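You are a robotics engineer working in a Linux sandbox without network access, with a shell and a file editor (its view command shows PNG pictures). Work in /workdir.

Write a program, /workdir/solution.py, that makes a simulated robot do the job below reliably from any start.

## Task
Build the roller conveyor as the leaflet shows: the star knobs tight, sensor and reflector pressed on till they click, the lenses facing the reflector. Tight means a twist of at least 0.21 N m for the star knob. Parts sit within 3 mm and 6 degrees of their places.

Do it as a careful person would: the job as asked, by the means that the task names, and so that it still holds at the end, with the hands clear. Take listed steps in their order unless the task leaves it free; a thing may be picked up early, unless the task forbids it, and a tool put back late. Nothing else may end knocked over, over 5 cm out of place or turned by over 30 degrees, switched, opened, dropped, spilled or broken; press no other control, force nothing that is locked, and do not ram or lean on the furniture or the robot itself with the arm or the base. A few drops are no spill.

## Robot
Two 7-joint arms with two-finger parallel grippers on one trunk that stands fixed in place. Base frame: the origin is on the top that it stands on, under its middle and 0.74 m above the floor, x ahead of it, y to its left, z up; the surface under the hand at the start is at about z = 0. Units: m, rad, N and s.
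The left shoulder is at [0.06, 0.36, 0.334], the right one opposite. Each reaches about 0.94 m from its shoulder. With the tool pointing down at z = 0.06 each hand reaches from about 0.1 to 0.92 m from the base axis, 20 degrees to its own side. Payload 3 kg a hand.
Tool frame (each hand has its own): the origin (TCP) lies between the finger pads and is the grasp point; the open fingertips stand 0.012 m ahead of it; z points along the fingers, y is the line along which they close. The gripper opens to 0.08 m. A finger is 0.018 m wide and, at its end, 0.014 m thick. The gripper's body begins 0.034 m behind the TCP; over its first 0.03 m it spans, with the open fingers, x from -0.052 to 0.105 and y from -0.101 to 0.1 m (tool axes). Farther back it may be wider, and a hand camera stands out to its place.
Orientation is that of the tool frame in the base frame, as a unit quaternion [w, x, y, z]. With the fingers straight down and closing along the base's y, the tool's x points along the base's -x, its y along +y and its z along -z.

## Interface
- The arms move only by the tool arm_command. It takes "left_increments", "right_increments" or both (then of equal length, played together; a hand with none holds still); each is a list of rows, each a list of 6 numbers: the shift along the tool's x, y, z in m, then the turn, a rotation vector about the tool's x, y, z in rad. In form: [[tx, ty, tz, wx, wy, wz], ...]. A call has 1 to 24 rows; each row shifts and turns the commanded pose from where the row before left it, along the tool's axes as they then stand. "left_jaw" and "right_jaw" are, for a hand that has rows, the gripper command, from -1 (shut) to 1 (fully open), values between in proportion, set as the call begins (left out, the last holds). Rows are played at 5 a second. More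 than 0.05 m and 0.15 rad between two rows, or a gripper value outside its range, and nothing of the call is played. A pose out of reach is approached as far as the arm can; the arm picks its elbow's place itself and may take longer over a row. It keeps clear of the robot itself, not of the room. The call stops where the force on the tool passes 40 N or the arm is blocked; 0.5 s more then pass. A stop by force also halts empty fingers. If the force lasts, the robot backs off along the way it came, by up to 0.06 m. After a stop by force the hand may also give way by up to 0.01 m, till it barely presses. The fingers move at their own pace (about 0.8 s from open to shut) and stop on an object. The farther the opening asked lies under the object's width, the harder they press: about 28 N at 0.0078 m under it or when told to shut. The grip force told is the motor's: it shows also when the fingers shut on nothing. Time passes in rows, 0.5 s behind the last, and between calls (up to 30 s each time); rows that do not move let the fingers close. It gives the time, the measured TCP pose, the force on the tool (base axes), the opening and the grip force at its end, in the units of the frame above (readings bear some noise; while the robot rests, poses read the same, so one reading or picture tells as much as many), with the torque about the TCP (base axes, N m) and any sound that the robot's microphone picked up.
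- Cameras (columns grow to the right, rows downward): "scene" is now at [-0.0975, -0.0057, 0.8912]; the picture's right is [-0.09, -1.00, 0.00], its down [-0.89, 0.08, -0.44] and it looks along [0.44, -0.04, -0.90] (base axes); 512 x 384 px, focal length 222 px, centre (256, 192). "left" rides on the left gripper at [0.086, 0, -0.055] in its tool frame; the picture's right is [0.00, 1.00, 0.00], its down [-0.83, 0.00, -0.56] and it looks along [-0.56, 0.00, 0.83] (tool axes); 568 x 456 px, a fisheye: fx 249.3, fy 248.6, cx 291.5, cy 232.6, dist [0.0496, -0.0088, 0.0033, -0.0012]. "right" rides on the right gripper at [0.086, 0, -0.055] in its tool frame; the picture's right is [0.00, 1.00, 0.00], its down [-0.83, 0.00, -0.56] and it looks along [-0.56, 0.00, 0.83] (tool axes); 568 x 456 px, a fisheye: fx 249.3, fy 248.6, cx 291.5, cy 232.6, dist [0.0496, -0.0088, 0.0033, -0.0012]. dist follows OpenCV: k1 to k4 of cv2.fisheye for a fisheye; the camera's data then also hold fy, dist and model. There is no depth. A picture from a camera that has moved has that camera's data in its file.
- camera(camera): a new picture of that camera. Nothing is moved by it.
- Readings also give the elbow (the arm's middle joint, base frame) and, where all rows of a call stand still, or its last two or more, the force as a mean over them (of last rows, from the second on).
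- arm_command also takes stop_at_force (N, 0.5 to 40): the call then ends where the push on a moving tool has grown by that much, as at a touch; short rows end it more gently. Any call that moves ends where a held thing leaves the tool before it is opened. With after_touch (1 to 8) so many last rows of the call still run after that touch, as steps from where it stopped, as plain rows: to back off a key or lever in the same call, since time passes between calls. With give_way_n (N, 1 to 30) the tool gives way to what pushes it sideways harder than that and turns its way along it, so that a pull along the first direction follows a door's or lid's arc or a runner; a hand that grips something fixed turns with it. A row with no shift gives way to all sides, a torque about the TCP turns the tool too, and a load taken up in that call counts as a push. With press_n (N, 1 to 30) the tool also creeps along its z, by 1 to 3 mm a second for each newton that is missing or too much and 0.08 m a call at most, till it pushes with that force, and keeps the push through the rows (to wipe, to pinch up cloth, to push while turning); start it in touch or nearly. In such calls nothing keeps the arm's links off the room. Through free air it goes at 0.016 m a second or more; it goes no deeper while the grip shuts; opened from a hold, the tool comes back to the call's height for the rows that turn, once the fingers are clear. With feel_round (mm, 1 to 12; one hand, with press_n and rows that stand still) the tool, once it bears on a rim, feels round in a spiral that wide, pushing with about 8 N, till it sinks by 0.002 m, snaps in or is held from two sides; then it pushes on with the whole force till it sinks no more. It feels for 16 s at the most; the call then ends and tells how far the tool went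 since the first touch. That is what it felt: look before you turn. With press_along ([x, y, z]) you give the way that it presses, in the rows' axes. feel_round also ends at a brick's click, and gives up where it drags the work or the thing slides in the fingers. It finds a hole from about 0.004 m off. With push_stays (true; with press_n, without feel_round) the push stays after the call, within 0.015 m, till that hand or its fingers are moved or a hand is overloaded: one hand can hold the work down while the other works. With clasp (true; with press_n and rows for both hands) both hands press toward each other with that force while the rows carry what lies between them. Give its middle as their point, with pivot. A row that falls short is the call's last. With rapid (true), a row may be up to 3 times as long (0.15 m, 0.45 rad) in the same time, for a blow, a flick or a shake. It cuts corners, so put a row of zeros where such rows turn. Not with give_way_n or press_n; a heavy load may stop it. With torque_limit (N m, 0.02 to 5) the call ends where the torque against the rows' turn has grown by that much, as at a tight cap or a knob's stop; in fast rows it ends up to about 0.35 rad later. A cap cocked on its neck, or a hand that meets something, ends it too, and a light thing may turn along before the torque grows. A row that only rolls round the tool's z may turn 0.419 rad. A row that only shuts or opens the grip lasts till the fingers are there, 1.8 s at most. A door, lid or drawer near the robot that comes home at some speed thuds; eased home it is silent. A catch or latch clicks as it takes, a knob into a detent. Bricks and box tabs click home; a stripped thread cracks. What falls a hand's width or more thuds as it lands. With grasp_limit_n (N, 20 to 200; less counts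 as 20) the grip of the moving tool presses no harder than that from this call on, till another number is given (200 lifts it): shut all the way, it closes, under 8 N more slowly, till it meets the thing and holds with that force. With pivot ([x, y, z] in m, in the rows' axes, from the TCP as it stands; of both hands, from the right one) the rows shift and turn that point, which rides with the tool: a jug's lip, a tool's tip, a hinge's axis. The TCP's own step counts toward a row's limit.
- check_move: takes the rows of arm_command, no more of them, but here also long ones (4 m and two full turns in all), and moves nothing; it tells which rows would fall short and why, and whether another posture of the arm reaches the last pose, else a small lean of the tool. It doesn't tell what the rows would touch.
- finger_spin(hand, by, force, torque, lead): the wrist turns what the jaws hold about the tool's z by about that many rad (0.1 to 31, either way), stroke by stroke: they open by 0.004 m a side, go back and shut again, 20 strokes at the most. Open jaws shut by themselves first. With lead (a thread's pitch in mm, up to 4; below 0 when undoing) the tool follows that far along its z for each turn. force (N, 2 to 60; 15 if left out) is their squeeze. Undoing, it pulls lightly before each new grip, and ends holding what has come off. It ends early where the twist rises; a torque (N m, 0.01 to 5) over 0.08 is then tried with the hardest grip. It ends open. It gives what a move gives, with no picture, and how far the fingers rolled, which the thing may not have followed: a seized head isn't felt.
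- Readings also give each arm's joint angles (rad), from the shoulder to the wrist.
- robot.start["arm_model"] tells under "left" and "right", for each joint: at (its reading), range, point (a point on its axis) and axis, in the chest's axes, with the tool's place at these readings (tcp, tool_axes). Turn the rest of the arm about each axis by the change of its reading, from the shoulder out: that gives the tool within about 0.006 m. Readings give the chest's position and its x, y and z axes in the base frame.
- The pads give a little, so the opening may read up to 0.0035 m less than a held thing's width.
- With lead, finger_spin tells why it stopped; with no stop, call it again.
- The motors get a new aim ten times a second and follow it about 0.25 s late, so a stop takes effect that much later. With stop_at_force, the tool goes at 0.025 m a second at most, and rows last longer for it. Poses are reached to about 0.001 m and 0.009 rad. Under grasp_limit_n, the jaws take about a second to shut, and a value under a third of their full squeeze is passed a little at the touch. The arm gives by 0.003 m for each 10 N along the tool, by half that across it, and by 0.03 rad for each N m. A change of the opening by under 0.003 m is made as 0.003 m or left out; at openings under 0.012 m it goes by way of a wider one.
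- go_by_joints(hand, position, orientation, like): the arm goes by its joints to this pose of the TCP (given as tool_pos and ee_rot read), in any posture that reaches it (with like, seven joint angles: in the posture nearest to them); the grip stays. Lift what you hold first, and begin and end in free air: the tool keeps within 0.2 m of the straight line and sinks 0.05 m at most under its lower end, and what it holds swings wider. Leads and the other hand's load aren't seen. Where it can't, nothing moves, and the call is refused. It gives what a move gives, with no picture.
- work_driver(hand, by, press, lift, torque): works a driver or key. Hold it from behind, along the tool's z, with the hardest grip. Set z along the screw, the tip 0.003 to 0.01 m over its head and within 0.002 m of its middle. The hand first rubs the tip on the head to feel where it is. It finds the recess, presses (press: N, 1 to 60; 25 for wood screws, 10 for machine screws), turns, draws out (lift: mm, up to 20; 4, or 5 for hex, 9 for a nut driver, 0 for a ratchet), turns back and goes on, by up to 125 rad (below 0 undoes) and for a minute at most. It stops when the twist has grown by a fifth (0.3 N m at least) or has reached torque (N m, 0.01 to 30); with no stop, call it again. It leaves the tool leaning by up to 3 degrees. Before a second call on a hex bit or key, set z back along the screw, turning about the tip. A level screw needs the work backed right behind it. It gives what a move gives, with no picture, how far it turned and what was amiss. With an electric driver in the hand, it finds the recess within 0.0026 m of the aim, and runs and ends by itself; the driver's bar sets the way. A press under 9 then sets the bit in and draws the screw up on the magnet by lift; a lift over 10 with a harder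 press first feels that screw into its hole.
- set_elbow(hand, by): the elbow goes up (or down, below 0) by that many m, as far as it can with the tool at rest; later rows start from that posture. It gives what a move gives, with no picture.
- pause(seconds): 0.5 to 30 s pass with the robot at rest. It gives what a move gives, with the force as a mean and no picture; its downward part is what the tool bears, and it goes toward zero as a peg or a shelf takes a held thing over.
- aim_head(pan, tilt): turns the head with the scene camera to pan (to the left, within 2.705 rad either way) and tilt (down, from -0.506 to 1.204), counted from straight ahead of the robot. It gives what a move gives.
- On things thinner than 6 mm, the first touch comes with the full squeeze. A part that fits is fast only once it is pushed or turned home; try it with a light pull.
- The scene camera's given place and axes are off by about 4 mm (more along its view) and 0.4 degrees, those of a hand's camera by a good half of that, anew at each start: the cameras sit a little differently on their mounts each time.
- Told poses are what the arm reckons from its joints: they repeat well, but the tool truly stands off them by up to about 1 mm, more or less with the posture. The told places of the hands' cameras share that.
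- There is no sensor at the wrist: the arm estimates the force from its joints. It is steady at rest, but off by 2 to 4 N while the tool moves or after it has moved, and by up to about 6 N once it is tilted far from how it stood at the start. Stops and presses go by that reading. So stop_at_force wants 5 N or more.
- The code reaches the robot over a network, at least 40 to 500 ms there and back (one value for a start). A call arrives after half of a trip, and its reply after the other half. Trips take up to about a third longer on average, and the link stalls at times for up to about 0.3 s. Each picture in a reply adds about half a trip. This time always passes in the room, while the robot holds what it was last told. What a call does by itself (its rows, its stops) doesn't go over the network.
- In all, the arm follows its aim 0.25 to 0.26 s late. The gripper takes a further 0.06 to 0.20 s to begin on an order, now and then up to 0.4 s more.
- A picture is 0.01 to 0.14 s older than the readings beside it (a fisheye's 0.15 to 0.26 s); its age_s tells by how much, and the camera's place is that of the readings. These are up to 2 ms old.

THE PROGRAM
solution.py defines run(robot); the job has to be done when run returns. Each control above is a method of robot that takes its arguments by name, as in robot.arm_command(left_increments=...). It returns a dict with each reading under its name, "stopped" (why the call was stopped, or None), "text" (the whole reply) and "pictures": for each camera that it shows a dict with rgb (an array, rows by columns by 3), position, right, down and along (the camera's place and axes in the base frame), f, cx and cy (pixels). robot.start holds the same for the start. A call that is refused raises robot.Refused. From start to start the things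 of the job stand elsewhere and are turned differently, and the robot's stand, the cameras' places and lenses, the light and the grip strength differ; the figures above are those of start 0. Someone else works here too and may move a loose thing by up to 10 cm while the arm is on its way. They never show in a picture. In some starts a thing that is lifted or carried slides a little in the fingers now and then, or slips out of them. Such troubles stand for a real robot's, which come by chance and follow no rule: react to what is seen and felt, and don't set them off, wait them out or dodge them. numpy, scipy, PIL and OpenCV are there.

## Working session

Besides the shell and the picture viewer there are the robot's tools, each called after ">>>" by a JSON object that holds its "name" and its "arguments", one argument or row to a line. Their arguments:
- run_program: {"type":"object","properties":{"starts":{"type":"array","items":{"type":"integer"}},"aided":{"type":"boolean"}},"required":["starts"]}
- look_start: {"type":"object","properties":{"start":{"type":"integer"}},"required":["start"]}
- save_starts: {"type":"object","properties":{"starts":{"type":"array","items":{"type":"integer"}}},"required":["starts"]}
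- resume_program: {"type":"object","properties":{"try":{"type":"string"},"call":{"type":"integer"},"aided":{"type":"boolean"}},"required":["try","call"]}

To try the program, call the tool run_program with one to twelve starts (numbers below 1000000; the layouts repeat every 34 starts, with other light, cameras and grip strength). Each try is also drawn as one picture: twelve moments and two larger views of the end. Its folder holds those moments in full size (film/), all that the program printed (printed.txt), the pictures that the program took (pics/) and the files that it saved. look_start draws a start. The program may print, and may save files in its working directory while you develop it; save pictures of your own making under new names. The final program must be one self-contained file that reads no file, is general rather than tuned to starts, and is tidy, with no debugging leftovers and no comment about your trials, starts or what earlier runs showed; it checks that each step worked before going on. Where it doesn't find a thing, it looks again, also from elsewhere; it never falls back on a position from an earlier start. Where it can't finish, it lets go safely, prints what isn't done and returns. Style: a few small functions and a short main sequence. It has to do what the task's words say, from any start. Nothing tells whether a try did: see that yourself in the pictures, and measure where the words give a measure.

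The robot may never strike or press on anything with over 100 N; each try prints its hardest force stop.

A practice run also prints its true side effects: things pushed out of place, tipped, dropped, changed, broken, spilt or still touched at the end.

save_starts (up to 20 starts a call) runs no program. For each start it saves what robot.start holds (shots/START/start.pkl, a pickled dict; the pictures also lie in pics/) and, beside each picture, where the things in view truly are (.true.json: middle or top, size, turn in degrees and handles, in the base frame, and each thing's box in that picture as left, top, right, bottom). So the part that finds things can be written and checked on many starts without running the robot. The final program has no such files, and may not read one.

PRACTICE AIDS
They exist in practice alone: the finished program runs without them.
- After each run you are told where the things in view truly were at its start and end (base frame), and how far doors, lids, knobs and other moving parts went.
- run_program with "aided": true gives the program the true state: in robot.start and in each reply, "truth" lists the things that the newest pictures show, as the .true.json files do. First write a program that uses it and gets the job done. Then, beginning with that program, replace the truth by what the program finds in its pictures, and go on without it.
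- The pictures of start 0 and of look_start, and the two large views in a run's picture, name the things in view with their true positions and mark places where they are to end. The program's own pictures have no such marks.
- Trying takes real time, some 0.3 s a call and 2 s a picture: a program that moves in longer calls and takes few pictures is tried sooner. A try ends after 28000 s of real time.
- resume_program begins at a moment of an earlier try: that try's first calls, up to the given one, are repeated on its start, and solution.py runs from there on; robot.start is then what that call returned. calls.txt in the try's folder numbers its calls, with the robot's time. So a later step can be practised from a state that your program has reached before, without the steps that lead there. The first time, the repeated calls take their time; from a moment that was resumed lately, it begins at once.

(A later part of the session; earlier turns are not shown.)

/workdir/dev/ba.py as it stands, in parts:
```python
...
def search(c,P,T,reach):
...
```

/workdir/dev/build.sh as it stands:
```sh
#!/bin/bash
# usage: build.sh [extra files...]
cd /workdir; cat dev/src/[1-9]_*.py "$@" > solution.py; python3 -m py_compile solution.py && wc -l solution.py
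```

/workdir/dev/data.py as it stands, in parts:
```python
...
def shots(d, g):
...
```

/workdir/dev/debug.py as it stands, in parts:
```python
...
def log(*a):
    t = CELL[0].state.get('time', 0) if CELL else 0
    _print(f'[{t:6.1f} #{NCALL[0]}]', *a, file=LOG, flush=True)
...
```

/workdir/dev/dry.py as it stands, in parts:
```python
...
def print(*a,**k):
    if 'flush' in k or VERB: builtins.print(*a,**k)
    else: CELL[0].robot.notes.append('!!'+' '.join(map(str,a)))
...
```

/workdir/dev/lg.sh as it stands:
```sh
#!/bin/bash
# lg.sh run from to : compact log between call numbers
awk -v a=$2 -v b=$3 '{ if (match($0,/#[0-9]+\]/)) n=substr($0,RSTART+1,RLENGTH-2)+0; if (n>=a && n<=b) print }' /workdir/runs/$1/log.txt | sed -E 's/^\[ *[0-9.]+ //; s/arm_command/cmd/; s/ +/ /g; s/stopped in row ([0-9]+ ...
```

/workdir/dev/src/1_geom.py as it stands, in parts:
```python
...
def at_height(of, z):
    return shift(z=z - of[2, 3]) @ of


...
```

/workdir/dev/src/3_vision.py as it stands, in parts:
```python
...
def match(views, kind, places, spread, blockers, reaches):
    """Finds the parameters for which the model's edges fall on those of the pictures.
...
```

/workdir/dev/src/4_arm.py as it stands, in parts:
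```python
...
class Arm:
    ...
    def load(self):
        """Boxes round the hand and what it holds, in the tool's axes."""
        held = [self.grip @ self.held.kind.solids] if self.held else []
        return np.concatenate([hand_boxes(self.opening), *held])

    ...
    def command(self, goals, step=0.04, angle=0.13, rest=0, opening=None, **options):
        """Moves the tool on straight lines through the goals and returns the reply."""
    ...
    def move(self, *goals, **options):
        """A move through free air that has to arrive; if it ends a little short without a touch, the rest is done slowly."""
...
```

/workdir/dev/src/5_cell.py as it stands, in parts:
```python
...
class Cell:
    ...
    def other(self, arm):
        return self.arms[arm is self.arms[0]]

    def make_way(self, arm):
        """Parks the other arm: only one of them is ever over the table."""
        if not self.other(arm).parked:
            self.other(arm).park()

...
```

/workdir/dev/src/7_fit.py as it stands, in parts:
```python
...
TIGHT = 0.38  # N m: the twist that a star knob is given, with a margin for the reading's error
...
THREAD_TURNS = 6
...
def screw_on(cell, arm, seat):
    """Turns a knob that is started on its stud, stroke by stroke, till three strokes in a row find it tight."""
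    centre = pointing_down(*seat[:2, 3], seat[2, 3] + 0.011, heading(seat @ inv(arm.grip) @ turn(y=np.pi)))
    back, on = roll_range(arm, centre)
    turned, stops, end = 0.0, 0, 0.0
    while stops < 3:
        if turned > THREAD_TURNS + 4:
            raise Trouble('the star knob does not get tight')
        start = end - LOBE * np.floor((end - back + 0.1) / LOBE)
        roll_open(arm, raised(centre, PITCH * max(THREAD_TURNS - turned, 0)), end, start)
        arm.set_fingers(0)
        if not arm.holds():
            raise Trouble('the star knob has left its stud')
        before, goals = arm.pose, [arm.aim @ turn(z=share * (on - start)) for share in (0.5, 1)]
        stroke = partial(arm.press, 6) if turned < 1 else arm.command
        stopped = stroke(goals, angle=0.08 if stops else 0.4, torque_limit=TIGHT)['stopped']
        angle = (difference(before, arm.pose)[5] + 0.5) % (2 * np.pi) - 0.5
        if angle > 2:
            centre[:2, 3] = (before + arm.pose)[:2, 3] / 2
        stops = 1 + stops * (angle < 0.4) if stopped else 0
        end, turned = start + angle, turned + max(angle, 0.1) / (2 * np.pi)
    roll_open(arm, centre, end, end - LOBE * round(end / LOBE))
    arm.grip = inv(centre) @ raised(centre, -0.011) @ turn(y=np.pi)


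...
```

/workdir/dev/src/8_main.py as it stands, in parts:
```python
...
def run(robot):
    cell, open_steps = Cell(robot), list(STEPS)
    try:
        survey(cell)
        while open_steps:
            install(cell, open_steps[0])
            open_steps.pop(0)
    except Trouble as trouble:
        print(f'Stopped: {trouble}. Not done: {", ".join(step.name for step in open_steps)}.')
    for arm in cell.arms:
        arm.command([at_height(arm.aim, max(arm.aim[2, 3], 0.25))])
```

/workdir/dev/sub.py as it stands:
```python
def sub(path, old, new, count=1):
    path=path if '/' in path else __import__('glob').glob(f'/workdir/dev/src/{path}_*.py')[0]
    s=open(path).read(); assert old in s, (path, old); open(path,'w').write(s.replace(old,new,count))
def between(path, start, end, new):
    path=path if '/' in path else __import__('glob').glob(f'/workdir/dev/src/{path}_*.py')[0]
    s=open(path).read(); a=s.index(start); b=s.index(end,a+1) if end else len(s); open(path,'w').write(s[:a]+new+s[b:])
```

>>> {"name": "run_program", "arguments": {
  "starts": [107,109,112,125,126,127,128,129,130,131,132,133],
  "aided": true
}}

```text
start 107: the program ran to its end; ended at 1109 s after 685 calls; force stops 0; side effects: none; picture: runs/033_start107/film.png
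truly, at the start (base frame, m): drive roller middle [0.441, 0.267, 0.02], turned -97.0 degrees; steel roller middle [0.395, 0.273, 0.02], turned -97.0 degrees; steel roller middle [0.487, 0.262, 0.02], turned -97.0 degrees; steel roller middle [0.532, 0.256, 0.02], turned -97.0 degrees; steel roller middle [0.357, -0.399, 0.02], turned -90.0 degrees; steel roller middle [0.403, -0.399, 0.02], turned -90.0 degrees; steel roller middle [0.449, -0.399, 0.02], turned -90.0 degrees; side guide middle [0.189, -0.065, 0.008], turned -78.0 degrees; side guide middle [0.275, -0.07, 0.008], turned -88.0 degrees; end stop middle [0.206, -0.314, 0.023], turned 6.0 degrees; star knob middle [0.176, 0.193, 0.012], turned -112.0 degrees; star knob middle [0.257, -0.256, 0.012], turned -75.0 degrees; star knob middle [0.278, 0.201, 0.012], turned -61.0 degrees; star knob middle [0.284, -0.336, 0.012], turned -68.0 degrees; light sensor middle [0.28, -0.403, 0.018], turned -104.0 degrees; reflector middle [0.214, 0.282, 0.018], turned -83.0 degrees
truly, at the end (base frame, m): drive roller middle [0.407, 0.113, 0.052], turned 180.0 degrees; steel roller middle [0.407, 0.065, 0.052], turned 180.0 degrees; steel roller middle [0.407, 0.017, 0.052], turned 0.0 degrees; steel roller middle [0.408, -0.031, 0.052], turned 180.0 degrees; steel roller middle [0.407, -0.079, 0.052], turned 0.0 degrees; steel roller middle [0.407, -0.175, 0.052], turned 0.0 degrees; steel roller middle [0.406, -0.127, 0.052], turned 0.0 degrees; side guide middle [0.483, -0.031, 0.068], turned 90.0 degrees; side guide middle [0.33, -0.03, 0.068], turned -90.0 degrees; end stop middle [0.408, -0.235, 0.059], turned 90.0 degrees; star knob middle [0.483, 0.089, 0.087], turned 76.0 degrees; star knob middle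 [0.483, -0.151, 0.087], turned 87.0 degrees; star knob middle [0.331, 0.089, 0.087], turned -94.0 degrees; star knob middle [0.331, -0.151, 0.087], turned -40.0 degrees; light sensor middle [0.483, -0.203, 0.078], turned -90.0 degrees; reflector middle [0.331, -0.203, 0.078], turned -90.0 degrees

start 109: the program ran to its end; ended at 1215 s after 710 calls; force stops 1, the hardest at 40 N; side effects: none; picture: runs/033_start109/film.png
truly, at the start (base frame, m): drive roller middle [0.414, 0.367, 0.02], turned -74.0 degrees; steel roller middle [0.369, 0.354, 0.02], turned -74.0 degrees; steel roller middle [0.458, 0.379, 0.02], turned -74.0 degrees; steel roller middle [0.502, 0.392, 0.02], turned -74.0 degrees; steel roller middle [0.434, -0.223, 0.02], turned -108.0 degrees; steel roller middle [0.478, -0.237, 0.02], turned -108.0 degrees; steel roller middle [0.522, -0.251, 0.02], turned -108.0 degrees; side guide middle [0.16, 0.057, 0.008], turned -73.0 degrees; side guide middle [0.25, 0.076, 0.008], turned -93.0 degrees; end stop middle [0.233, -0.234, 0.023], turned -6.0 degrees; star knob middle [0.244, 0.349, 0.012], turned -98.0 degrees; star knob middle [0.31, -0.166, 0.012], turned -102.0 degrees; star knob middle [0.367, 0.149, 0.012], turned -92.0 degrees; star knob middle [0.176, -0.203, 0.012], turned -120.0 degrees; light sensor middle [0.284, -0.31, 0.018], turned -111.0 degrees; reflector middle [0.275, 0.283, 0.018], turned -53.0 degrees
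truly, at the end (base frame, m): drive roller middle [0.407, 0.213, 0.052], turned 180.0 degrees; steel roller middle [0.408, 0.165, 0.052], turned -180.0 degrees; steel roller middle [0.407, -0.075, 0.052], turned -180.0 degrees; steel roller middle [0.407, -0.027, 0.052], turned -180.0 degrees; steel roller middle [0.407, 0.069, 0.052], turned -180.0 degrees; steel roller middle [0.407, 0.021, 0.052], turned -180.0 degrees; steel roller middle [0.407, 0.117, 0.052], turned -180.0 degrees; side guide middle [0.332, 0.068, 0.068], turned 90.0 degrees; side guide middle [0.483, 0.068, 0.068], turned 90.0 degrees; end stop middle [0.407, -0.135, 0.059], turned 90.0 degrees; star knob middle [0.331, -0.051, 0.087], turned 18.0 degrees; star knob middle [0.483, -0.051, 0.087], turned -155.0 degrees; star knob middle [0.483, 0.189, 0.087], turned -98.0 degrees; star knob middle [0.331, 0.189, 0.087], turned -28.0 degrees; light sensor middle [0.483, -0.103, 0.078], turned -91.0 degrees; reflector middle [0.331, -0.103, 0.078], turned -92.0 degrees
star knob 1: the star knob is no longer where it was

start 112: the program ran to its end; ended at 1221 s after 704 calls; force stops 0; side effects: none; picture: runs/033_start112/film.png
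truly, at the start (base frame, m): drive roller middle [0.466, 0.386, 0.02], turned -89.0 degrees; steel roller middle [0.42, 0.385, 0.02], turned -89.0 degrees; steel roller middle [0.512, 0.386, 0.02], turned -89.0 degrees; steel roller middle [0.558, 0.387, 0.02], turned -89.0 degrees; steel roller middle [0.378, -0.295, 0.02], turned -84.0 degrees; steel roller middle [0.423, -0.29, 0.02], turned -84.0 degrees; steel roller middle [0.469, -0.285, 0.02], turned -84.0 degrees; side guide middle [0.221, -0.003, 0.008], turned -91.0 degrees; side guide middle [0.283, 0.071, 0.008], turned -96.0 degrees; end stop middle [0.131, -0.13, 0.023], turned 15.0 degrees; star knob middle [0.187, 0.291, 0.012], turned -117.0 degrees; star knob middle [0.38, -0.165, 0.012], turned -108.0 degrees; star knob middle [0.363, 0.281, 0.012], turned -102.0 degrees; star knob middle [0.217, -0.202, 0.012], turned -67.0 degrees; light sensor middle [0.288, -0.284, 0.018], turned -113.0 degrees; reflector middle [0.252, 0.439, 0.018], turned -82.0 degrees
truly, at the end (base frame, m): drive roller middle [0.407, 0.213, 0.052], turned 180.0 degrees; steel roller middle [0.407, 0.165, 0.052], turned 0.0 degrees; steel roller middle [0.408, 0.117, 0.052], turned 0.0 degrees; steel roller middle [0.407, 0.069, 0.052], turned -180.0 degrees; steel roller middle [0.408, -0.075, 0.052], turned 0.0 degrees; steel roller middle [0.408, 0.021, 0.052], turned 180.0 degrees; steel roller middle [0.407, -0.027, 0.052], turned 0.0 degrees; side guide middle [0.482, 0.07, 0.068], turned -90.0 degrees; side guide middle [0.33, 0.07, 0.068], turned -90.0 degrees; end stop middle [0.408, -0.135, 0.059], turned -90.0 degrees; star knob middle [0.331, -0.051, 0.087], turned 129.0 degrees; star knob middle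 [0.331, 0.189, 0.087], turned 73.0 degrees; star knob middle [0.483, -0.051, 0.087], turned -56.0 degrees; star knob middle [0.483, 0.189, 0.087], turned -30.0 degrees; light sensor middle [0.483, -0.103, 0.078], turned -90.0 degrees; reflector middle [0.331, -0.103, 0.078], turned -90.0 degrees
star knob 3: the star knob is no longer where it was

start 125: the program ran to its end; ended at 1214 s after 702 calls; force stops 0; side effects: none; picture: runs/033_start125/film.png
truly, at the start (base frame, m): drive roller middle [0.426, 0.397, 0.02], turned -93.0 degrees; steel roller middle [0.38, 0.399, 0.02], turned -93.0 degrees; steel roller middle [0.472, 0.394, 0.02], turned -93.0 degrees; steel roller middle [0.518, 0.391, 0.02], turned -93.0 degrees; steel roller middle [0.378, -0.308, 0.02], turned -60.0 degrees; steel roller middle [0.418, -0.285, 0.02], turned -60.0 degrees; steel roller middle [0.458, -0.262, 0.02], turned -60.0 degrees; side guide middle [0.199, 0.096, 0.008], turned -89.0 degrees; side guide middle [0.258, 0.069, 0.008], turned -83.0 degrees; end stop middle [0.229, -0.196, 0.023], turned -17.0 degrees; star knob middle [0.29, 0.336, 0.012], turned -95.0 degrees; star knob middle [0.406, -0.039, 0.012], turned -108.0 degrees; star knob middle [0.336, 0.26, 0.012], turned -117.0 degrees; star knob middle [0.29, -0.238, 0.012], turned -100.0 degrees; light sensor middle [0.181, -0.298, 0.018], turned -84.0 degrees; reflector middle [0.307, 0.455, 0.018], turned -79.0 degrees
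truly, at the end (base frame, m): drive roller middle [0.407, 0.213, 0.052], turned 0.0 degrees; steel roller middle [0.408, 0.165, 0.052], turned -180.0 degrees; steel roller middle [0.407, 0.117, 0.052], turned -180.0 degrees; steel roller middle [0.408, 0.069, 0.052], turned -180.0 degrees; steel roller middle [0.408, -0.075, 0.052], turned 0.0 degrees; steel roller middle [0.408, -0.026, 0.052], turned 0.0 degrees; steel roller middle [0.407, 0.021, 0.052], turned 0.0 degrees; side guide middle [0.484, 0.069, 0.068], turned -90.0 degrees; side guide middle [0.33, 0.07, 0.068], turned -90.0 degrees; end stop middle [0.407, -0.135, 0.059], turned 90.0 degrees; star knob middle [0.331, 0.189, 0.087], turned 143.0 degrees; star knob middle [0.483, 0.189, 0.087], turned 18.0 degrees; star knob middle [0.331, -0.051, 0.087], turned 130.0 degrees; star knob middle [0.483, -0.051, 0.087], turned -157.0 degrees; light sensor middle [0.483, -0.103, 0.078], turned -90.0 degrees; reflector middle [0.331, -0.103, 0.078], turned -90.0 degrees
steel roller 2: the left hand was held up: stopped in row 3 (left hand): the held thing left the tool; the commanded pose is now the measured one

start 126: the program ran to its end; ended at 1139 s after 667 calls; force stops 0; side effects: none; picture: runs/033_start126/film.png
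truly, at the start (base frame, m): drive roller middle [0.494, 0.373, 0.02], turned -90.0 degrees; steel roller middle [0.448, 0.373, 0.02], turned -90.0 degrees; steel roller middle [0.54, 0.374, 0.02], turned -90.0 degrees; steel roller middle [0.586, 0.374, 0.02], turned -90.0 degrees; steel roller middle [0.439, -0.278, 0.02], turned -89.0 degrees; steel roller middle [0.485, -0.277, 0.02], turned -89.0 degrees; steel roller middle [0.531, -0.277, 0.02], turned -89.0 degrees; side guide middle [0.206, 0.107, 0.008], turned -89.0 degrees; side guide middle [0.28, 0.069, 0.008], turned -93.0 degrees; end stop middle [0.167, -0.207, 0.023], turned 16.0 degrees; star knob middle [0.185, 0.328, 0.012], turned -66.0 degrees; star knob middle [0.291, -0.168, 0.012], turned -73.0 degrees; star knob middle [0.363, 0.314, 0.012], turned -109.0 degrees; star knob middle [0.289, -0.275, 0.012], turned -54.0 degrees; light sensor middle [0.233, -0.31, 0.018], turned -80.0 degrees; reflector middle [0.288, 0.366, 0.018], turned -70.0 degrees
truly, at the end (base frame, m): drive roller middle [0.408, 0.213, 0.052], turned 0.0 degrees; steel roller middle [0.408, 0.165, 0.052], turned 0.0 degrees; steel roller middle [0.408, 0.117, 0.052], turned -180.0 degrees; steel roller middle [0.408, 0.069, 0.052], turned -180.0 degrees; steel roller middle [0.408, 0.021, 0.052], turned 0.0 degrees; steel roller middle [0.408, -0.027, 0.052], turned -180.0 degrees; steel roller middle [0.408, -0.075, 0.052], turned 0.0 degrees; side guide middle [0.482, 0.068, 0.068], turned -90.0 degrees; side guide middle [0.331, 0.069, 0.068], turned 90.0 degrees; end stop middle [0.408, -0.135, 0.059], turned 90.0 degrees; star knob middle [0.331, -0.051, 0.087], turned -35.0 degrees; star knob middle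 [0.331, 0.189, 0.087], turned -152.0 degrees; star knob middle [0.483, -0.051, 0.087], turned 88.0 degrees; star knob middle [0.483, 0.189, 0.087], turned -34.0 degrees; light sensor middle [0.483, -0.103, 0.078], turned -91.0 degrees; reflector middle [0.331, -0.103, 0.078], turned -90.0 degrees

start 127: the program ran to its end; ended at 1158 s after 682 calls; force stops 0; side effects: none; picture: runs/033_start127/film.png
truly, at the start (base frame, m): drive roller middle [0.441, 0.396, 0.02], turned -75.0 degrees; steel roller middle [0.397, 0.384, 0.02], turned -75.0 degrees; steel roller middle [0.485, 0.408, 0.02], turned -75.0 degrees; steel roller middle [0.53, 0.42, 0.02], turned -75.0 degrees; steel roller middle [0.42, -0.334, 0.02], turned -62.0 degrees; steel roller middle [0.461, -0.312, 0.02], turned -62.0 degrees; steel roller middle [0.502, -0.291, 0.02], turned -62.0 degrees; side guide middle [0.193, 0.097, 0.008], turned -88.0 degrees; side guide middle [0.252, 0.021, 0.008], turned -89.0 degrees; end stop middle [0.165, -0.226, 0.023], turned 36.0 degrees; star knob middle [0.17, 0.291, 0.012], turned -109.0 degrees; star knob middle [0.291, -0.179, 0.012], turned -115.0 degrees; star knob middle [0.301, 0.315, 0.012], turned -65.0 degrees; star knob middle [0.269, -0.233, 0.012], turned -99.0 degrees; light sensor middle [0.293, -0.301, 0.018], turned -109.0 degrees; reflector middle [0.229, 0.293, 0.018], turned -66.0 degrees
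truly, at the end (base frame, m): drive roller middle [0.407, 0.213, 0.052], turned 180.0 degrees; steel roller middle [0.407, 0.166, 0.052], turned 180.0 degrees; steel roller middle [0.407, 0.117, 0.052], turned -180.0 degrees; steel roller middle [0.407, 0.069, 0.052], turned -180.0 degrees; steel roller middle [0.408, -0.074, 0.052], turned 0.0 degrees; steel roller middle [0.407, -0.026, 0.052], turned 0.0 degrees; steel roller middle [0.408, 0.022, 0.052], turned -180.0 degrees; side guide middle [0.483, 0.07, 0.068], turned -90.0 degrees; side guide middle [0.331, 0.07, 0.068], turned -90.0 degrees; end stop middle [0.407, -0.135, 0.059], turned 90.0 degrees; star knob middle [0.331, -0.051, 0.087], turned -175.0 degrees; star knob middle [0.483, -0.051, 0.087], turned 20.0 degrees; star knob middle [0.331, 0.189, 0.087], turned -168.0 degrees; star knob middle [0.483, 0.189, 0.087], turned -39.0 degrees; light sensor middle [0.483, -0.103, 0.078], turned -90.0 degrees; reflector middle [0.331, -0.103, 0.078], turned -89.0 degrees

start 128: the program ran to its end; ended at 1287 s after 655 calls; force stops 0; side effects: none; picture: runs/033_start128/film.png
truly, at the start (base frame, m): drive roller middle [0.428, 0.427, 0.02], turned -113.0 degrees; steel roller middle [0.385, 0.445, 0.02], turned -113.0 degrees; steel roller middle [0.47, 0.409, 0.02], turned -113.0 degrees; steel roller middle [0.512, 0.391, 0.02], turned -113.0 degrees; steel roller middle [0.348, -0.329, 0.02], turned -83.0 degrees; steel roller middle [0.394, -0.323, 0.02], turned -83.0 degrees; steel roller middle [0.439, -0.317, 0.02], turned -83.0 degrees; side guide middle [0.163, 0.014, 0.008], turned -79.0 degrees; side guide middle [0.249, 0.019, 0.008], turned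 -98.0 degrees; end stop middle [0.165, -0.231, 0.023], turned -5.0 degrees; star knob middle [0.233, 0.296, 0.012], turned -91.0 degrees; star knob middle [0.382, -0.165, 0.012], turned -98.0 degrees; star knob middle [0.236, 0.228, 0.012], turned -84.0 degrees; star knob middle [0.286, -0.286, 0.012], turned -81.0 degrees; light sensor middle [0.228, -0.207, 0.018], turned -76.0 degrees; reflector middle [0.235, 0.341, 0.018], turned -120.0 degrees
truly, at the end (base frame, m): drive roller middle [0.407, 0.213, 0.052], turned -180.0 degrees; steel roller middle [0.407, 0.165, 0.052], turned -180.0 degrees; steel roller middle [0.408, 0.021, 0.052], turned -180.0 degrees; steel roller middle [0.407, 0.069, 0.052], turned 0.0 degrees; steel roller middle [0.407, -0.075, 0.052], turned 0.0 degrees; steel roller middle [0.408, -0.027, 0.052], turned 0.0 degrees; steel roller middle [0.408, 0.117, 0.052], turned 0.0 degrees; side guide middle [0.332, 0.069, 0.068], turned -90.0 degrees; side guide middle [0.483, 0.07, 0.068], turned -90.0 degrees; end stop middle [0.408, -0.136, 0.059], turned 90.0 degrees; star knob middle [0.483, -0.051, 0.087], turned 77.0 degrees; star knob middle [0.331, -0.051, 0.087], turned 138.0 degrees; star knob middle [0.331, 0.189, 0.087], turned -162.0 degrees; star knob middle [0.483, 0.189, 0.087], turned 28.0 degrees; light sensor middle [0.483, -0.103, 0.078], turned -90.0 degrees; reflector middle [0.331, -0.103, 0.078], turned -90.0 degrees

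start 129: the program ran to its end; ended at 1177 s after 723 calls; force stops 0; side effects: none; picture: runs/033_start129/film.png
truly, at the start (base frame, m): drive roller middle [0.513, 0.295, 0.02], turned -96.0 degrees; steel roller middle [0.468, 0.3, 0.02], turned -96.0 degrees; steel roller middle [0.559, 0.29, 0.02], turned -96.0 degrees; steel roller middle [0.605, 0.285, 0.02], turned -96.0 degrees; steel roller middle [0.423, -0.402, 0.02], turned -91.0 degrees; steel roller middle [0.469, -0.402, 0.02], turned -91.0 degrees; steel roller middle [0.515, -0.403, 0.02], turned -91.0 degrees; side guide middle [0.204, -0.008, 0.008], turned -92.0 degrees; side guide middle [0.264, -0.057, 0.008], turned -89.0 degrees; end stop middle [0.228, -0.376, 0.023], turned 4.0 degrees; star knob middle [0.384, 0.251, 0.012], turned -112.0 degrees; star knob middle [0.358, -0.302, 0.012], turned -69.0 degrees; star knob middle [0.365, 0.155, 0.012], turned -113.0 degrees; star knob middle [0.203, -0.245, 0.012], turned -72.0 degrees; light sensor middle [0.183, -0.384, 0.018], turned -113.0 degrees; reflector middle [0.159, 0.172, 0.018], turned -98.0 degrees
truly, at the end (base frame, m): drive roller middle [0.408, 0.113, 0.052], turned 0.0 degrees; steel roller middle [0.408, 0.065, 0.052], turned 0.0 degrees; steel roller middle [0.407, 0.017, 0.052], turned 180.0 degrees; steel roller middle [0.407, -0.031, 0.052], turned 0.0 degrees; steel roller middle [0.408, -0.079, 0.052], turned 180.0 degrees; steel roller middle [0.408, -0.175, 0.052], turned -180.0 degrees; steel roller middle [0.408, -0.127, 0.052], turned -180.0 degrees; side guide middle [0.483, -0.031, 0.068], turned 90.0 degrees; side guide middle [0.331, -0.031, 0.068], turned -90.0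 degrees; end stop middle [0.408, -0.235, 0.059], turned -90.0 degrees; star knob middle [0.483, 0.089, 0.087], turned -94.0 degrees; star knob middle [0.483, -0.151, 0.087], turned -111.0 degrees; star knob middle [0.331, -0.151, 0.087], turned -163.0 degrees; star knob middle [0.331, 0.089, 0.087], turned 22.0 degrees; light sensor middle [0.483, -0.203, 0.078], turned -90.0 degrees; reflector middle [0.331, -0.203, 0.078], turned -90.0 degrees

start 130: the program ran to its end; ended at 1132 s after 703 calls; force stops 0; side effects: none; picture: runs/033_start130/film.png
truly, at the start (base frame, m): drive roller middle [0.42, 0.385, 0.02], turned -116.0 degrees; steel roller middle [0.379, 0.405, 0.02], turned -116.0 degrees; steel roller middle [0.461, 0.365, 0.02], turned -116.0 degrees; steel roller middle [0.503, 0.345, 0.02], turned -116.0 degrees; steel roller middle [0.472, -0.315, 0.02], turned -74.0 degrees; steel roller middle [0.516, -0.303, 0.02], turned -74.0 degrees; steel roller middle [0.56, -0.29, 0.02], turned -74.0 degrees; side guide middle [0.192, 0.104, 0.008], turned -96.0 degrees; side guide middle [0.256, 0.068, 0.008], turned -92.0 degrees; end stop middle [0.226, -0.282, 0.023], turned -11.0 degrees; star knob middle [0.292, 0.315, 0.012], turned -117.0 degrees; star knob middle [0.275, -0.17, 0.012], turned -58.0 degrees; star knob middle [0.264, 0.255, 0.012], turned -80.0 degrees; star knob middle [0.362, -0.214, 0.012], turned -63.0 degrees; light sensor middle [0.158, -0.236, 0.018], turned -54.0 degrees; reflector middle [0.256, 0.444, 0.018], turned -106.0 degrees
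truly, at the end (base frame, m): drive roller middle [0.408, 0.213, 0.052], turned 180.0 degrees; steel roller middle [0.407, 0.165, 0.052], turned 0.0 degrees; steel roller middle [0.407, -0.075, 0.052], turned 180.0 degrees; steel roller middle [0.407, -0.027, 0.052], turned -180.0 degrees; steel roller middle [0.407, 0.021, 0.052], turned -180.0 degrees; steel roller middle [0.407, 0.069, 0.052], turned 180.0 degrees; steel roller middle [0.408, 0.117, 0.052], turned -180.0 degrees; side guide middle [0.482, 0.07, 0.068], turned -90.0 degrees; side guide middle [0.331, 0.069, 0.068], turned 90.0 degrees; end stop middle [0.408, -0.135, 0.059], turned 90.0 degrees; star knob middle [0.331, -0.051, 0.087], turned 133.0 degrees; star knob middle [0.483, 0.189, 0.087], turned 86.0 degrees; star knob middle [0.483, -0.051, 0.087], turned -103.0 degrees; star knob middle [0.331, 0.189, 0.087], turned -146.0 degrees; light sensor middle [0.483, -0.103, 0.078], turned -90.0 degrees; reflector middle [0.331, -0.103, 0.078], turned -90.0 degrees
drive roller: the left hand was held up: stopped in row 4 (left hand): the held thing left the tool; the commanded pose is now the measured one

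start 131: the program ran to its end; ended at 1074 s after 659 calls; force stops 0; side effects: none; picture: runs/033_start131/film.png
truly, at the start (base frame, m): drive roller middle [0.508, 0.383, 0.02], turned -78.0 degrees; steel roller middle [0.463, 0.374, 0.02], turned -78.0 degrees; steel roller middle [0.553, 0.393, 0.02], turned -78.0 degrees; steel roller middle [0.598, 0.403, 0.02], turned -78.0 degrees; steel roller middle [0.369, -0.255, 0.02], turned -98.0 degrees; steel roller middle [0.415, -0.261, 0.02], turned -98.0 degrees; steel roller middle [0.46, -0.267, 0.02], turned -98.0 degrees; side guide middle [0.204, 0.084, 0.008], turned -83.0 degrees; side guide middle [0.284, 0.069, 0.008], turned -95.0 degrees; end stop middle [0.123, -0.172, 0.023], turned -15.0 degrees; star knob middle [0.377, 0.318, 0.012], turned -86.0 degrees; star knob middle [0.382, -0.038, 0.012], turned -58.0 degrees; star knob middle [0.327, 0.291, 0.012], turned -118.0 degrees; star knob middle [0.208, -0.211, 0.012], turned -89.0 degrees; light sensor middle [0.287, -0.3, 0.018], turned -101.0 degrees; reflector middle [0.297, 0.375, 0.018], turned -110.0 degrees
truly, at the end (base frame, m): drive roller middle [0.407, 0.213, 0.052], turned 0.0 degrees; steel roller middle [0.408, 0.165, 0.052], turned 180.0 degrees; steel roller middle [0.408, 0.117, 0.052], turned 0.0 degrees; steel roller middle [0.408, 0.069, 0.052], turned -180.0 degrees; steel roller middle [0.407, -0.075, 0.052], turned 0.0 degrees; steel roller middle [0.407, 0.021, 0.052], turned 180.0 degrees; steel roller middle [0.408, -0.027, 0.052], turned 0.0 degrees; side guide middle [0.484, 0.069, 0.068], turned -90.0 degrees; side guide middle [0.33, 0.069, 0.068], turned -90.0 degrees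; end stop middle [0.407, -0.135, 0.059], turned 90.0 degrees; star knob middle [0.483, -0.051, 0.087], turned 138.0 degrees; star knob middle [0.483, 0.189, 0.087], turned 85.0 degrees; star knob middle [0.331, -0.051, 0.087], turned 80.0 degrees; star knob middle [0.331, 0.189, 0.087], turned -105.0 degrees; light sensor middle [0.483, -0.103, 0.078], turned -90.0 degrees; reflector middle [0.331, -0.103, 0.078], turned -90.0 degrees

start 132: the program ran to its end; ended at 1361 s after 696 calls; force stops 0; side effects: none; picture: runs/033_start132/film.png
truly, at the start (base frame, m): drive roller middle [0.417, 0.4, 0.02], turned -73.0 degrees; steel roller middle [0.373, 0.387, 0.02], turned -73.0 degrees; steel roller middle [0.461, 0.414, 0.02], turned -73.0 degrees; steel roller middle [0.505, 0.427, 0.02], turned -73.0 degrees; steel roller middle [0.419, -0.265, 0.02], turned -91.0 degrees; steel roller middle [0.465, -0.266, 0.02], turned -91.0 degrees; steel roller middle [0.511, -0.267, 0.02], turned -91.0 degrees; side guide middle [0.211, 0.15, 0.008], turned -86.0 degrees; side guide middle [0.274, 0.035, 0.008], turned -92.0 degrees; end stop middle [0.17, -0.189, 0.023], turned 1.0 degrees; star knob middle [0.157, 0.292, 0.012], turned -108.0 degrees; star knob middle [0.22, -0.103, 0.012], turned -67.0 degrees; star knob middle [0.347, 0.259, 0.012], turned -107.0 degrees; star knob middle [0.309, -0.293, 0.012], turned -61.0 degrees; light sensor middle [0.211, -0.218, 0.018], turned -97.0 degrees; reflector middle [0.223, 0.34, 0.018], turned -106.0 degrees
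truly, at the end (base frame, m): drive roller middle [0.407, 0.213, 0.052], turned 0.0 degrees; steel roller middle [0.407, 0.165, 0.052], turned 180.0 degrees; steel roller middle [0.407, 0.117, 0.052], turned 0.0 degrees; steel roller middle [0.407, 0.069, 0.052], turned 0.0 degrees; steel roller middle [0.407, 0.021, 0.052], turned 0.0 degrees; steel roller middle [0.407, -0.027, 0.052], turned 0.0 degrees; steel roller middle [0.407, -0.075, 0.052], turned 0.0 degrees; side guide middle [0.483, 0.069, 0.068], turned -90.0 degrees; side guide middle [0.331, 0.07, 0.068], turned -90.0 degrees; end stop middle [0.407, -0.135, 0.059], turned 90.0 degrees; star knob middle [0.331, -0.051, 0.087], turned -41.0 degrees; star knob middle [0.483, 0.189, 0.087], turned -103.0 degrees; star knob middle [0.483, -0.051, 0.087], turned 76.0 degrees; star knob middle [0.331, 0.189, 0.087], turned -100.0 degrees; light sensor middle [0.483, -0.103, 0.078], turned -90.0 degrees; reflector middle [0.331, -0.103, 0.078], turned -90.0 degrees

start 133: the program ran to its end; ended at 1165 s after 672 calls; force stops 0; side effects: none; picture: runs/033_start133/film.png
truly, at the start (base frame, m): drive roller middle [0.404, 0.376, 0.02], turned -80.0 degrees; steel roller middle [0.358, 0.369, 0.02], turned -80.0 degrees; steel roller middle [0.449, 0.384, 0.02], turned -80.0 degrees; steel roller middle [0.494, 0.392, 0.02], turned -80.0 degrees; steel roller middle [0.5, -0.275, 0.02], turned -105.0 degrees; steel roller middle [0.545, -0.287, 0.02], turned -105.0 degrees; steel roller middle [0.589, -0.298, 0.02], turned -105.0 degrees; side guide middle [0.19, -0.02, 0.008], turned -92.0 degrees; side guide middle [0.282, 0.017, 0.008], turned -94.0 degrees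; end stop middle [0.237, -0.27, 0.023], turned 9.0 degrees; star knob middle [0.169, 0.306, 0.012], turned -128.0 degrees; star knob middle [0.29, -0.175, 0.012], turned -77.0 degrees; star knob middle [0.241, 0.286, 0.012], turned -57.0 degrees; star knob middle [0.299, -0.272, 0.012], turned -103.0 degrees; light sensor middle [0.341, -0.197, 0.018], turned -100.0 degrees; reflector middle [0.262, 0.399, 0.018], turned -57.0 degrees
truly, at the end (base frame, m): drive roller middle [0.408, 0.213, 0.052], turned 180.0 degrees; steel roller middle [0.407, -0.075, 0.052], turned -180.0 degrees; steel roller middle [0.407, 0.165, 0.052], turned 0.0 degrees; steel roller middle [0.407, 0.117, 0.052], turned 0.0 degrees; steel roller middle [0.408, 0.022, 0.052], turned -180.0 degrees; steel roller middle [0.408, -0.027, 0.052], turned 0.0 degrees; steel roller middle [0.407, 0.069, 0.052], turned 180.0 degrees; side guide middle [0.483, 0.069, 0.068], turned 90.0 degrees; side guide middle [0.33, 0.069, 0.068], turned -90.0 degrees; end stop middle [0.408, -0.135, 0.059], turned 90.0 degrees; star knob middle [0.331, -0.051, 0.087], turned -98.0 degrees; star knob middle [0.331, 0.189, 0.087], turned 152.0 degrees; star knob middle [0.483, 0.189, 0.087], turned -167.0 degrees; light sensor middle [0.483, -0.103, 0.078], turned -90.0 degrees; reflector middle [0.331, -0.103, 0.078], turned -90.0 degrees; roller holder middle [0.544, -0.286, 0.011], turned -104.0 degrees
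```

```bash
cd /workdir; grep -n "passed 40\|force on the tool pass\|40 N" runs/033_start109/log.txt | cut -c1-330; python3 - <<'E'
import pickle
S=pickle.load(open('/workdir/runs/033_start133/shots.pkl','rb'))
for s in S[-4:]: print([t['centre'] for t in s['truth'] if t['name']=='star knob'])
E
ls runs/033_start133; grep -c . runs/033_start133/calls.txt; grep "snap\|click" runs/033_start133/log.txt | cut -c1-260
```

```text
557:[ 774.1 #437] arm_command left 12 {'torque_limit': 0.38} [330.9 188.7  97.7] F [ 1.8 -2.1  2.6] T 0.04 w 0.0301 stopped in row 5 (left hand): the force on the tool passed its limit at 40 N (the readings are from after the stop); the commanded pose is now the measured one {'q': array([-0.67, -0.3 ,  1.47,  2.91,  0.88,  0.4 ,
[[0.331, -0.051, 0.087], [0.483, -0.051, 0.087], [0.331, 0.189, 0.087], [0.483, 0.189, 0.087]]
[[0.331, -0.051, 0.087], [0.483, -0.051, 0.087], [0.331, 0.189, 0.087], [0.483, 0.189, 0.087]]
[[0.331, -0.051, 0.087], [0.483, -0.051, 0.087], [0.331, 0.189, 0.087], [0.483, 0.189, 0.087]]
[[0.331, -0.051, 0.087], [0.483, -0.051, 0.087], [0.331, 0.189, 0.087], [0.483, 0.189, 0.087]]
calls.txt
film
film.png
log.txt
pics
printed.txt
shots.pkl
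snaps.pkl
solution.py
state.pkl
670
[1080.1 #615] arm_command right 10 {'press_n': 24} [ 487.4 -102.8  102. ] F [-3.9 -3.9 24.5] T 0.11 w 0.0192  {'heard': 'snap'}
[1129.8 #647] arm_command left 10 {'press_n': 24} [ 335.1 -102.9   98.6] F [-7.5  5.4 24.1] T -0.12 w 0.0194  {'heard': 'snap'}
```

View /workdir/runs/033_start133/film.png

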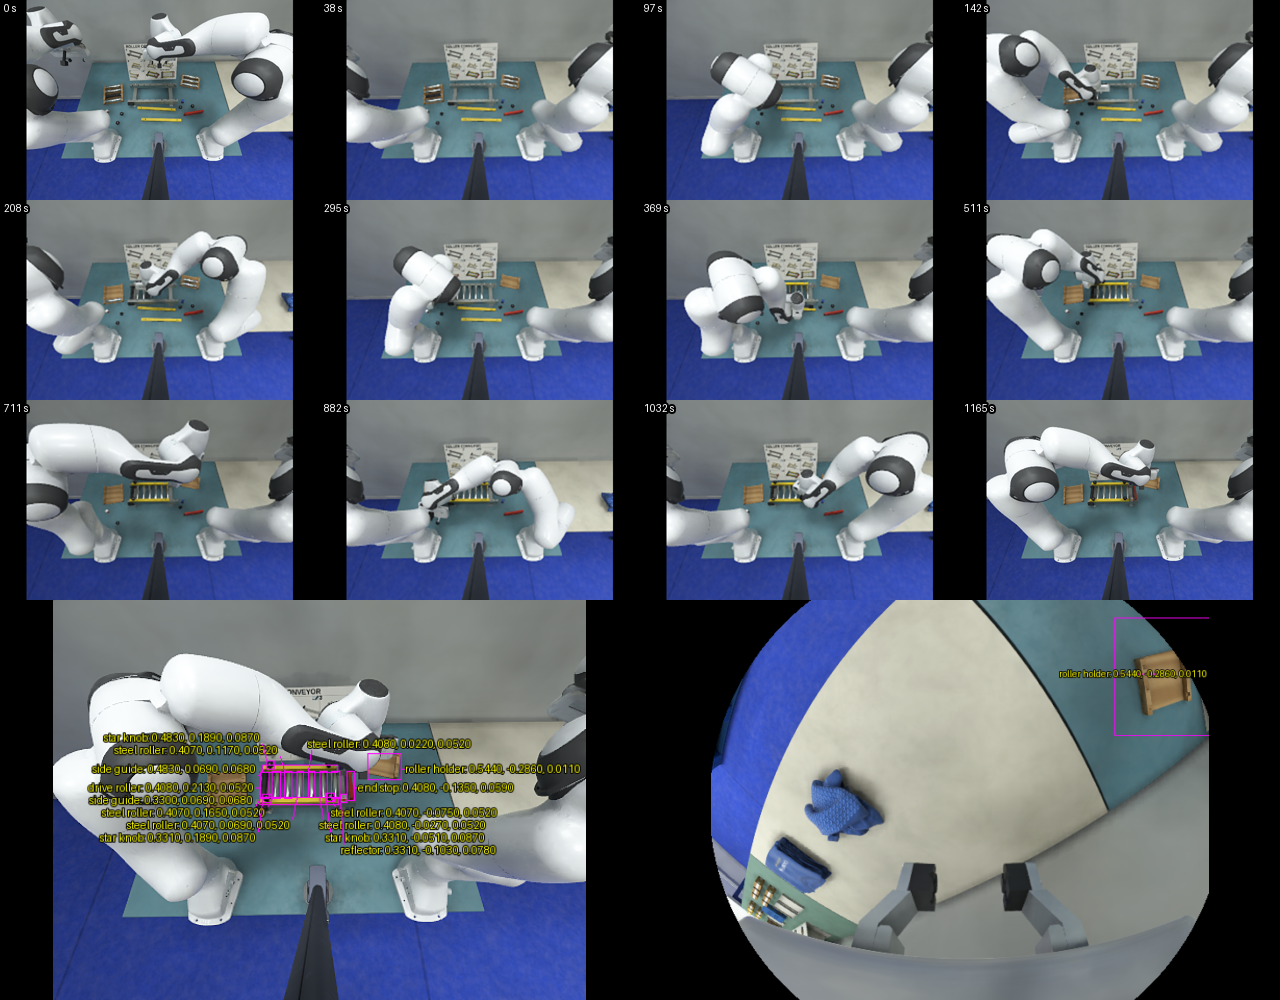

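```bash
cd /workdir && dev/lg.sh 033_start109 418 450 175 | grep -v "jaw"
```

```text
#419] cmd left 13  [331.3 188. 100.7] F [ 0. -0.8 2.3] T -0.02 w 0.04 
#421] cmd left 12 {torque_limit: 0.38} [331.3 189.4 100.2] F [1. 2.8 1.6] T 0.09 w 0.0309 
#423] cmd left 13  [331.9 188.4 100.2] F [0.7 1.6 2.6] T -0.05 w 0.04 
#425] cmd left 12 {torque_limit: 0.38} [331.5 189.7 99.5] F [0.1 1.5 2.1] T 0.08 w 0.0309 
#427] cmd left 13  [331.3 188.1 99.4] F [ 0.4 -1.5 2.1] T 0.01 w 0.0399 
#429] cmd left 12 {torque_limit: 0.38} [331.6 189.3 98.8] F [-0.8 4. 6.3] T 0.04 w 0.0309 
#431] cmd left 13  [331.6 188.4 98.6] F [1.4 0. 1.6] T -0.04 w 0.0399 
#433] cmd left 12 {torque_limit: 0.38} [331.1 189.6 98. ] F [1. 2.4 1.8] T -0.06 w 0.0309 
#435] cmd left 13  [331.8 188.9 98. ] F [ 0.9 -0.4 1.6] T 0.02 w 0.0399 
#437] cmd left 12 {torque_limit: 0.38} [330.9 188.7 97.7] F [ 1.8 -2.1 2.6] T 0.04 w 0.0301 STOP5 the force on the tool passed its limit at 40 N (the readings are from after t
#439] cmd left 5  [331.3 188.6 97.5] F [0.4 0.3 1.3] T -0.11 w 0.04 
#441] cmd left 24 {torque_limit: 0.38} [330.9 189.1 97.3] F [ 0.7 -0.5 2. ] T -0.12 w 0.0277 STOP6 the torque grew by the amount asked 
#443] cmd left 3  [330.9 189.1 97.3] F [ 0.9 -0.5 1.7] T -0.05 w 0.0398 
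#445] cmd left 24 {torque_limit: 0.38} [330.9 189.2 97.2] F [ 2.7 -0.3 3.2] T -0.31 w 0.0277 STOP2 the torque grew by the amount asked 
#447] cmd left 7  [331.5 188.7 97.8] F [-0.1 -1.3 2.1] T 0.08 w 0.0398 
#449] cmd left 3  [331.3 188.5 148.5] F [ 0.9 -0.9 0.1] T 0.01 w 0.0357 
#450] look left 88
#450] fit star knob [88] [-1.49 0.16 -0.08][0. 0.01 0.26] 0.64 ERR [-0.4 -0. -0.4] yaw -0.3 tilt 0.0/0
#450] fit star knob [88] [-1.3 0.01 -0.08][0.03 1.01 0.6 ] 0.67 ERR [-0.7 -0.1 -0.3] yaw -0.0 tilt 1.2/0
#450] STEP star knob 3
```

```bash
cd /workdir && python3 - <<'E'
import re,glob,collections
C=[];W=collections.Counter()
for f in sorted(glob.glob('runs/033_*/log.txt'))+sorted(glob.glob('runs/029_*/log.txt')):
    L=open(f).read()
    for part in L.split('STEP ')[1:]:
        if not part.startswith('star knob'): continue
        t=0;seq=[]
        for m in re.finditer(r"arm_command \w+ (\d+) \{[^}]*torque_limit[^}]*\} .* T (\S+) w (\S+) (.*)",part):
            n=int(m.group(1)); st=re.search(r'row (\d+)',m.group(4))
            if st: seq.append((int(st.group(1)),'F' if '40 N' in m.group(4) else '')); 
            elif seq: seq.append((n,'free'))
            if not seq: t+=n*0.349/6.283
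            elif len(seq)==1 and st: t+=int(st.group(1))*.349/6.283
        if seq: C.append(round(t,1)); W[len(seq)]+=1
        if any(s[1] for s in seq): print(f[5:18],seq)
print(sorted(C)); print(W)
E
```

```text
033_start109/ [(5, 'F'), (6, ''), (2, '')]
033_start128/ [(4, ''), (24, 'free'), (18, 'free'), (12, 'free'), (12, 'free'), (12, 'free'), (12, 'free'), (10, ''), (21, ''), (4, ''), (3, '')]
033_start130/ [(8, ''), (24, 'free'), (16, 'free'), (8, 'free'), (8, 'free'), (8, 'free'), (8, 'free'), (8, 'free'), (8, 'free'), (8, 'free'), (3, ''), (3, ''), (3, '')]
033_start131/ [(11, ''), (24, 'free'), (24, 'free'), (12, 'free'), (12, 'free'), (12, 'free'), (12, 'free'), (12, 'free'), (12, 'free'), (6, ''), (3, ''), (2, '')]
029_start51/l [(3, ''), (24, 'free'), (10, 'free'), (8, 'free'), (8, 'free'), (8, 'free'), (8, 'free'), (8, 'free'), (8, 'free'), (8, 'free'), (8, 'free'), (8, 'free'), (8, 'free'), (8, 'free'), (3, ''), (2, ''), (2, '')]
029_start51/l [(4, ''), (24, 'free'), (24, 'free'), (4, 'free'), (12, 'free'), (12, 'free'), (12, ''), (3, ''), (2, '')]
029_start53/l [(10, ''), (24, 'free'), (20, 'free'), (12, 'free'), (12, 'free'), (12, 'free'), (12, 'free'), (12, 'free'), (9, ''), (2, ''), (2, '')]
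029_start55/l [(3, ''), (24, 'free'), (6, 'free'), (8, 'free'), (8, 'free'), (8, 'free'), (8, 'free'), (8, 'free'), (3, ''), (2, ''), (2, '')]
029_start55/l [(3, ''), (24, 'free'), (18, 'free'), (12, 'free'), (12, 'free'), (12, 'free'), (12, 'free'), (9, ''), (24, 'free'), (22, 'free'), (10, ''), (2, ''), (2, '')]
029_start56/l [(5, ''), (24, 'free'), (17, ''), (5, ''), (2, '')]
[0.2, 1.3, 1.5, 1.8, 1.9, 2.2, 2.8, 3.6, 5.5, 5.5, 5.5, 5.5, 5.5, 5.5, 5.5, 5.5, 5.5, 5.5, 5.5, 5.5, 5.5, 5.5, 5.5, 5.6, 5.6, 5.6, 5.6, 5.6, 5.6, 5.6, 5.7, 5.7, 5.7, 5.7, 5.8, 5.8, 5.8, 6.2, 6.2, 6.2, 6.2, 6.2, 6.2, 6.2, 6.2, 6.2, 6.2, 6.2, 6.2, 6.2, 6.2, 6.2, 6.2, 6.2, 6.2, 6.2, 6.2, 6.2, 6.2, 6.2, 6.2, 6.2, 6.2, 6.2, 6.2, 6.2, 6.2, 6.2, 6.2, 6.2, 6.2, 6.2, 6.2, 6.3, 6.3, 6.3, 6.3, 6.3, 6.4, 6.4, 6.4, 6.4, 6.6, 6.7, 6.9]
Counter({3: 74, 11: 3, 5: 2, 13: 2, 4: 1, 12: 1, 17: 1, 9: 1})
```

```bash
cd /workdir && python3 - <<'E'
import re,glob,collections
N=collections.Counter()
for f in sorted(glob.glob('runs/0*/log.txt')):
    L=open(f).read().split('\n'); step=None; since=None; n=0
    for i,l in enumerate(L):
        if ' STEP ' in l: step=l.split('STEP ')[1]; N[re.sub(r' \d','',step)]+=1
        m=re.match(r'\[ *([\d.]+) #(\d+)\]',l)
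        if "_jaw': -1.0" in l: since=(float(m.group(1)),int(m.group(2)))
        if 'left the tool' in l and 'PRINT' not in l:
            p=re.search(r'\[ *(-?[\d.]+) +(-?[\d.]+) +(-?[\d.]+) *\] F',l)
            print(f[5:17],step,l.split('] ')[1].split()[0],'after %.0fs %d calls'%(float(m.group(1))-since[0],int(m.group(2))-since[1]),p and [round(float(x)) for x in p.groups()])
print({k:v for k,v in N.items() if v>20})
E
```

```text
016_start5/l None arm_command after 1s 1 calls [485, 249, 77]
019_start16/ None arm_command after 4s 4 calls [436, 359, 141]
019_start16/ None arm_command after 2s 1 calls [579, -292, 78]
019_start5/l None arm_command after 2s 1 calls [358, -395, 78]
023_start27/ near side guide arm_command after 1s 1 calls [263, -42, 73]
026_start34/ star knob 3 arm_command after 1s 1 calls [316, -275, 79]
026_start34/ star knob 3 arm_command after 1s 1 calls [316, -273, 77]
026_start34/ star knob 3 arm_command after 2s 1 calls [313, -275, 81]
026_start35/ steel roller 3 arm_command after 1s 1 calls [519, 405, 76]
026_start35/ end stop arm_command after 2s 1 calls [119, -177, 88]
026_start46/ steel roller 3 arm_command after 1s 1 calls [498, 262, 78]
026_start46/ steel roller 3 arm_command after 3s 4 calls [497, 259, 139]
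026_start46/ end stop arm_command after 4s 4 calls [247, -267, 119]
028_start0/l None arm_command after 13s 9 calls [330, -283, 41]
029_start102 star knob 1 arm_command after 4s 4 calls [353, 98, 199]
029_start48/ star knob 3 arm_command after 29s 13 calls [480, -46, 126]
029_start49/ steel roller 1 arm_command after 2s 1 calls [440, 333, 73]
029_start52/ steel roller 4 arm_command after 2s 1 calls [527, -310, 78]
029_start52/ steel roller 6 arm_command after 2s 1 calls [528, -309, 77]
029_start52/ near side guide arm_command after 2s 1 calls [255, 18, 73]
029_start55/ steel roller 6 arm_command after 1s 1 calls [420, -314, 76]
030_start35/ light sensor arm_command after 8s 6 calls [530, -391, 106]
030_start49/ reflector go_by_joints after 19s 10 calls [500, 168, 197]
030_start55/ reflector arm_command after 9s 6 calls [561, -391, 74]
031_start3/l reflector arm_command after 2s 1 calls [352, 434, 80]
033_start125 steel roller 2 arm_command after 4s 4 calls [465, 372, 140]
033_start130 drive roller arm_command after 1s 1 calls [424, 398, 73]
{'far side guide': 45, 'near side guide': 51, 'star knob': 270, 'light sensor': 81, 'drive roller': 42, 'steel roller': 258, 'reflector': 66, 'end stop': 62, 'up star knob': 22}
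```

```bash
cd /workdir && for r in 029_start102 029_start48 030_start49; do echo $r; grep "PRINT" runs/$r/log.txt | cut -c1-170 | head -5; python3 - $r <<'E'
import pickle,sys,re
r=sys.argv[1]; S=pickle.load(open(f'/workdir/runs/{r}/shots.pkl','rb'))
n=int(re.search(r'#(\d+)\].*left the tool',open(f'/workdir/runs/{r}/log.txt').read()).group(1))
seen=set()
for s in S:
    if n<s['call']<n+40:
        for t in s['truth'] or []:
            if t['name'] in('star knob','reflector') and (t['tilt']>3 or t['centre'][2]>.03): seen.add((t['name'],tuple(t['centre']),t['tilt']))
print(n,seen)
E
done
```

```text
029_start102
[ 393.1 #270] PRINT steel roller 5: no arm finds a way to the steel roller
[ 722.5 #469] PRINT star knob 1: the left hand was held up: stopped in row 5 (left hand): the held thing left the tool; the commanded pose is now the measured one
[ 776.7 #496] PRINT star knob 1: the star knob is no longer where it was
[ 836.0 #521] PRINT star knob 1: the star knob is no longer where it was
[ 894.3 #546] PRINT star knob 1: the star knob is no longer where it was
469 {('star knob', (0.49, 0.415, 0.013), 56)}
029_start48
[ 682.1 #432] PRINT star knob 3: the star knob is not in the fingers
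[ 765.6 #478] PRINT star knob 3: the left hand was held up: stopped in row 2 (left hand): the force on the tool changed by as much as was asked; the commanded pose now li
[ 963.5 #593] PRINT star knob 4: no loose star knob is to be seen
[1010.7 #619] PRINT star knob 4: no loose star knob is to be seen
[1057.2 #645] PRINT star knob 4: no loose star knob is to be seen
430 {('star knob', (0.331, 0.189, 0.087), 0), ('star knob', (0.483, 0.189, 0.087), 0), ('star knob', (0.481, -0.028, 0.09), 90)}
030_start49
[ 224.8 #110] PRINT reflector the left hand was held up: stopped (left hand): the held thing left the tool; the commanded pose is now the measured one
[ 447.0 #221] PRINT reflector no hand gets at the reflector
[ 649.4 #322] PRINT reflector no hand gets at the reflector
110 {('reflector', (0.348, -0.062, 0.009), 90), ('star knob', (0.228, 0.253, 0.062), 0)}
```

```bash
cd /workdir && PYTHONPATH=dev python3 - <<'E'
from sub import *
sub('7',"""        stopped = stroke(goals, angle=0.08 if stops else 0.4, torque_limit=TIGHT)['stopped']
""","""        pace = 0.08 if stops else 0.2 if turned > THREAD_TURNS - 1.5 else 0.4
        stopped = stroke(goals, angle=pace, torque_limit=TIGHT)['stopped']
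""")
sub('8',"""    for arm in cell.arms:
        arm.command([at_height(arm.aim, max(arm.aim[2, 3], 0.25))])
""","""    for arm in cell.arms:
        with suppress(Trouble):
            arm.move(at_height(arm.aim, max(arm.aim[2, 3], 0.25)))
            cell.make_way(cell.other(arm))
""")
E
tail -8 dev/src/8_main.py; dev/build.sh dev/debug.py
```

```text
            install(cell, open_steps[0])
            open_steps.pop(0)
    except Trouble as trouble:
        print(f'Stopped: {trouble}. Not done: {", ".join(step.name for step in open_steps)}.')
    for arm in cell.arms:
        with suppress(Trouble):
            arm.move(at_height(arm.aim, max(arm.aim[2, 3], 0.25)))
            cell.make_way(cell.other(arm))
1863 solution.py
```

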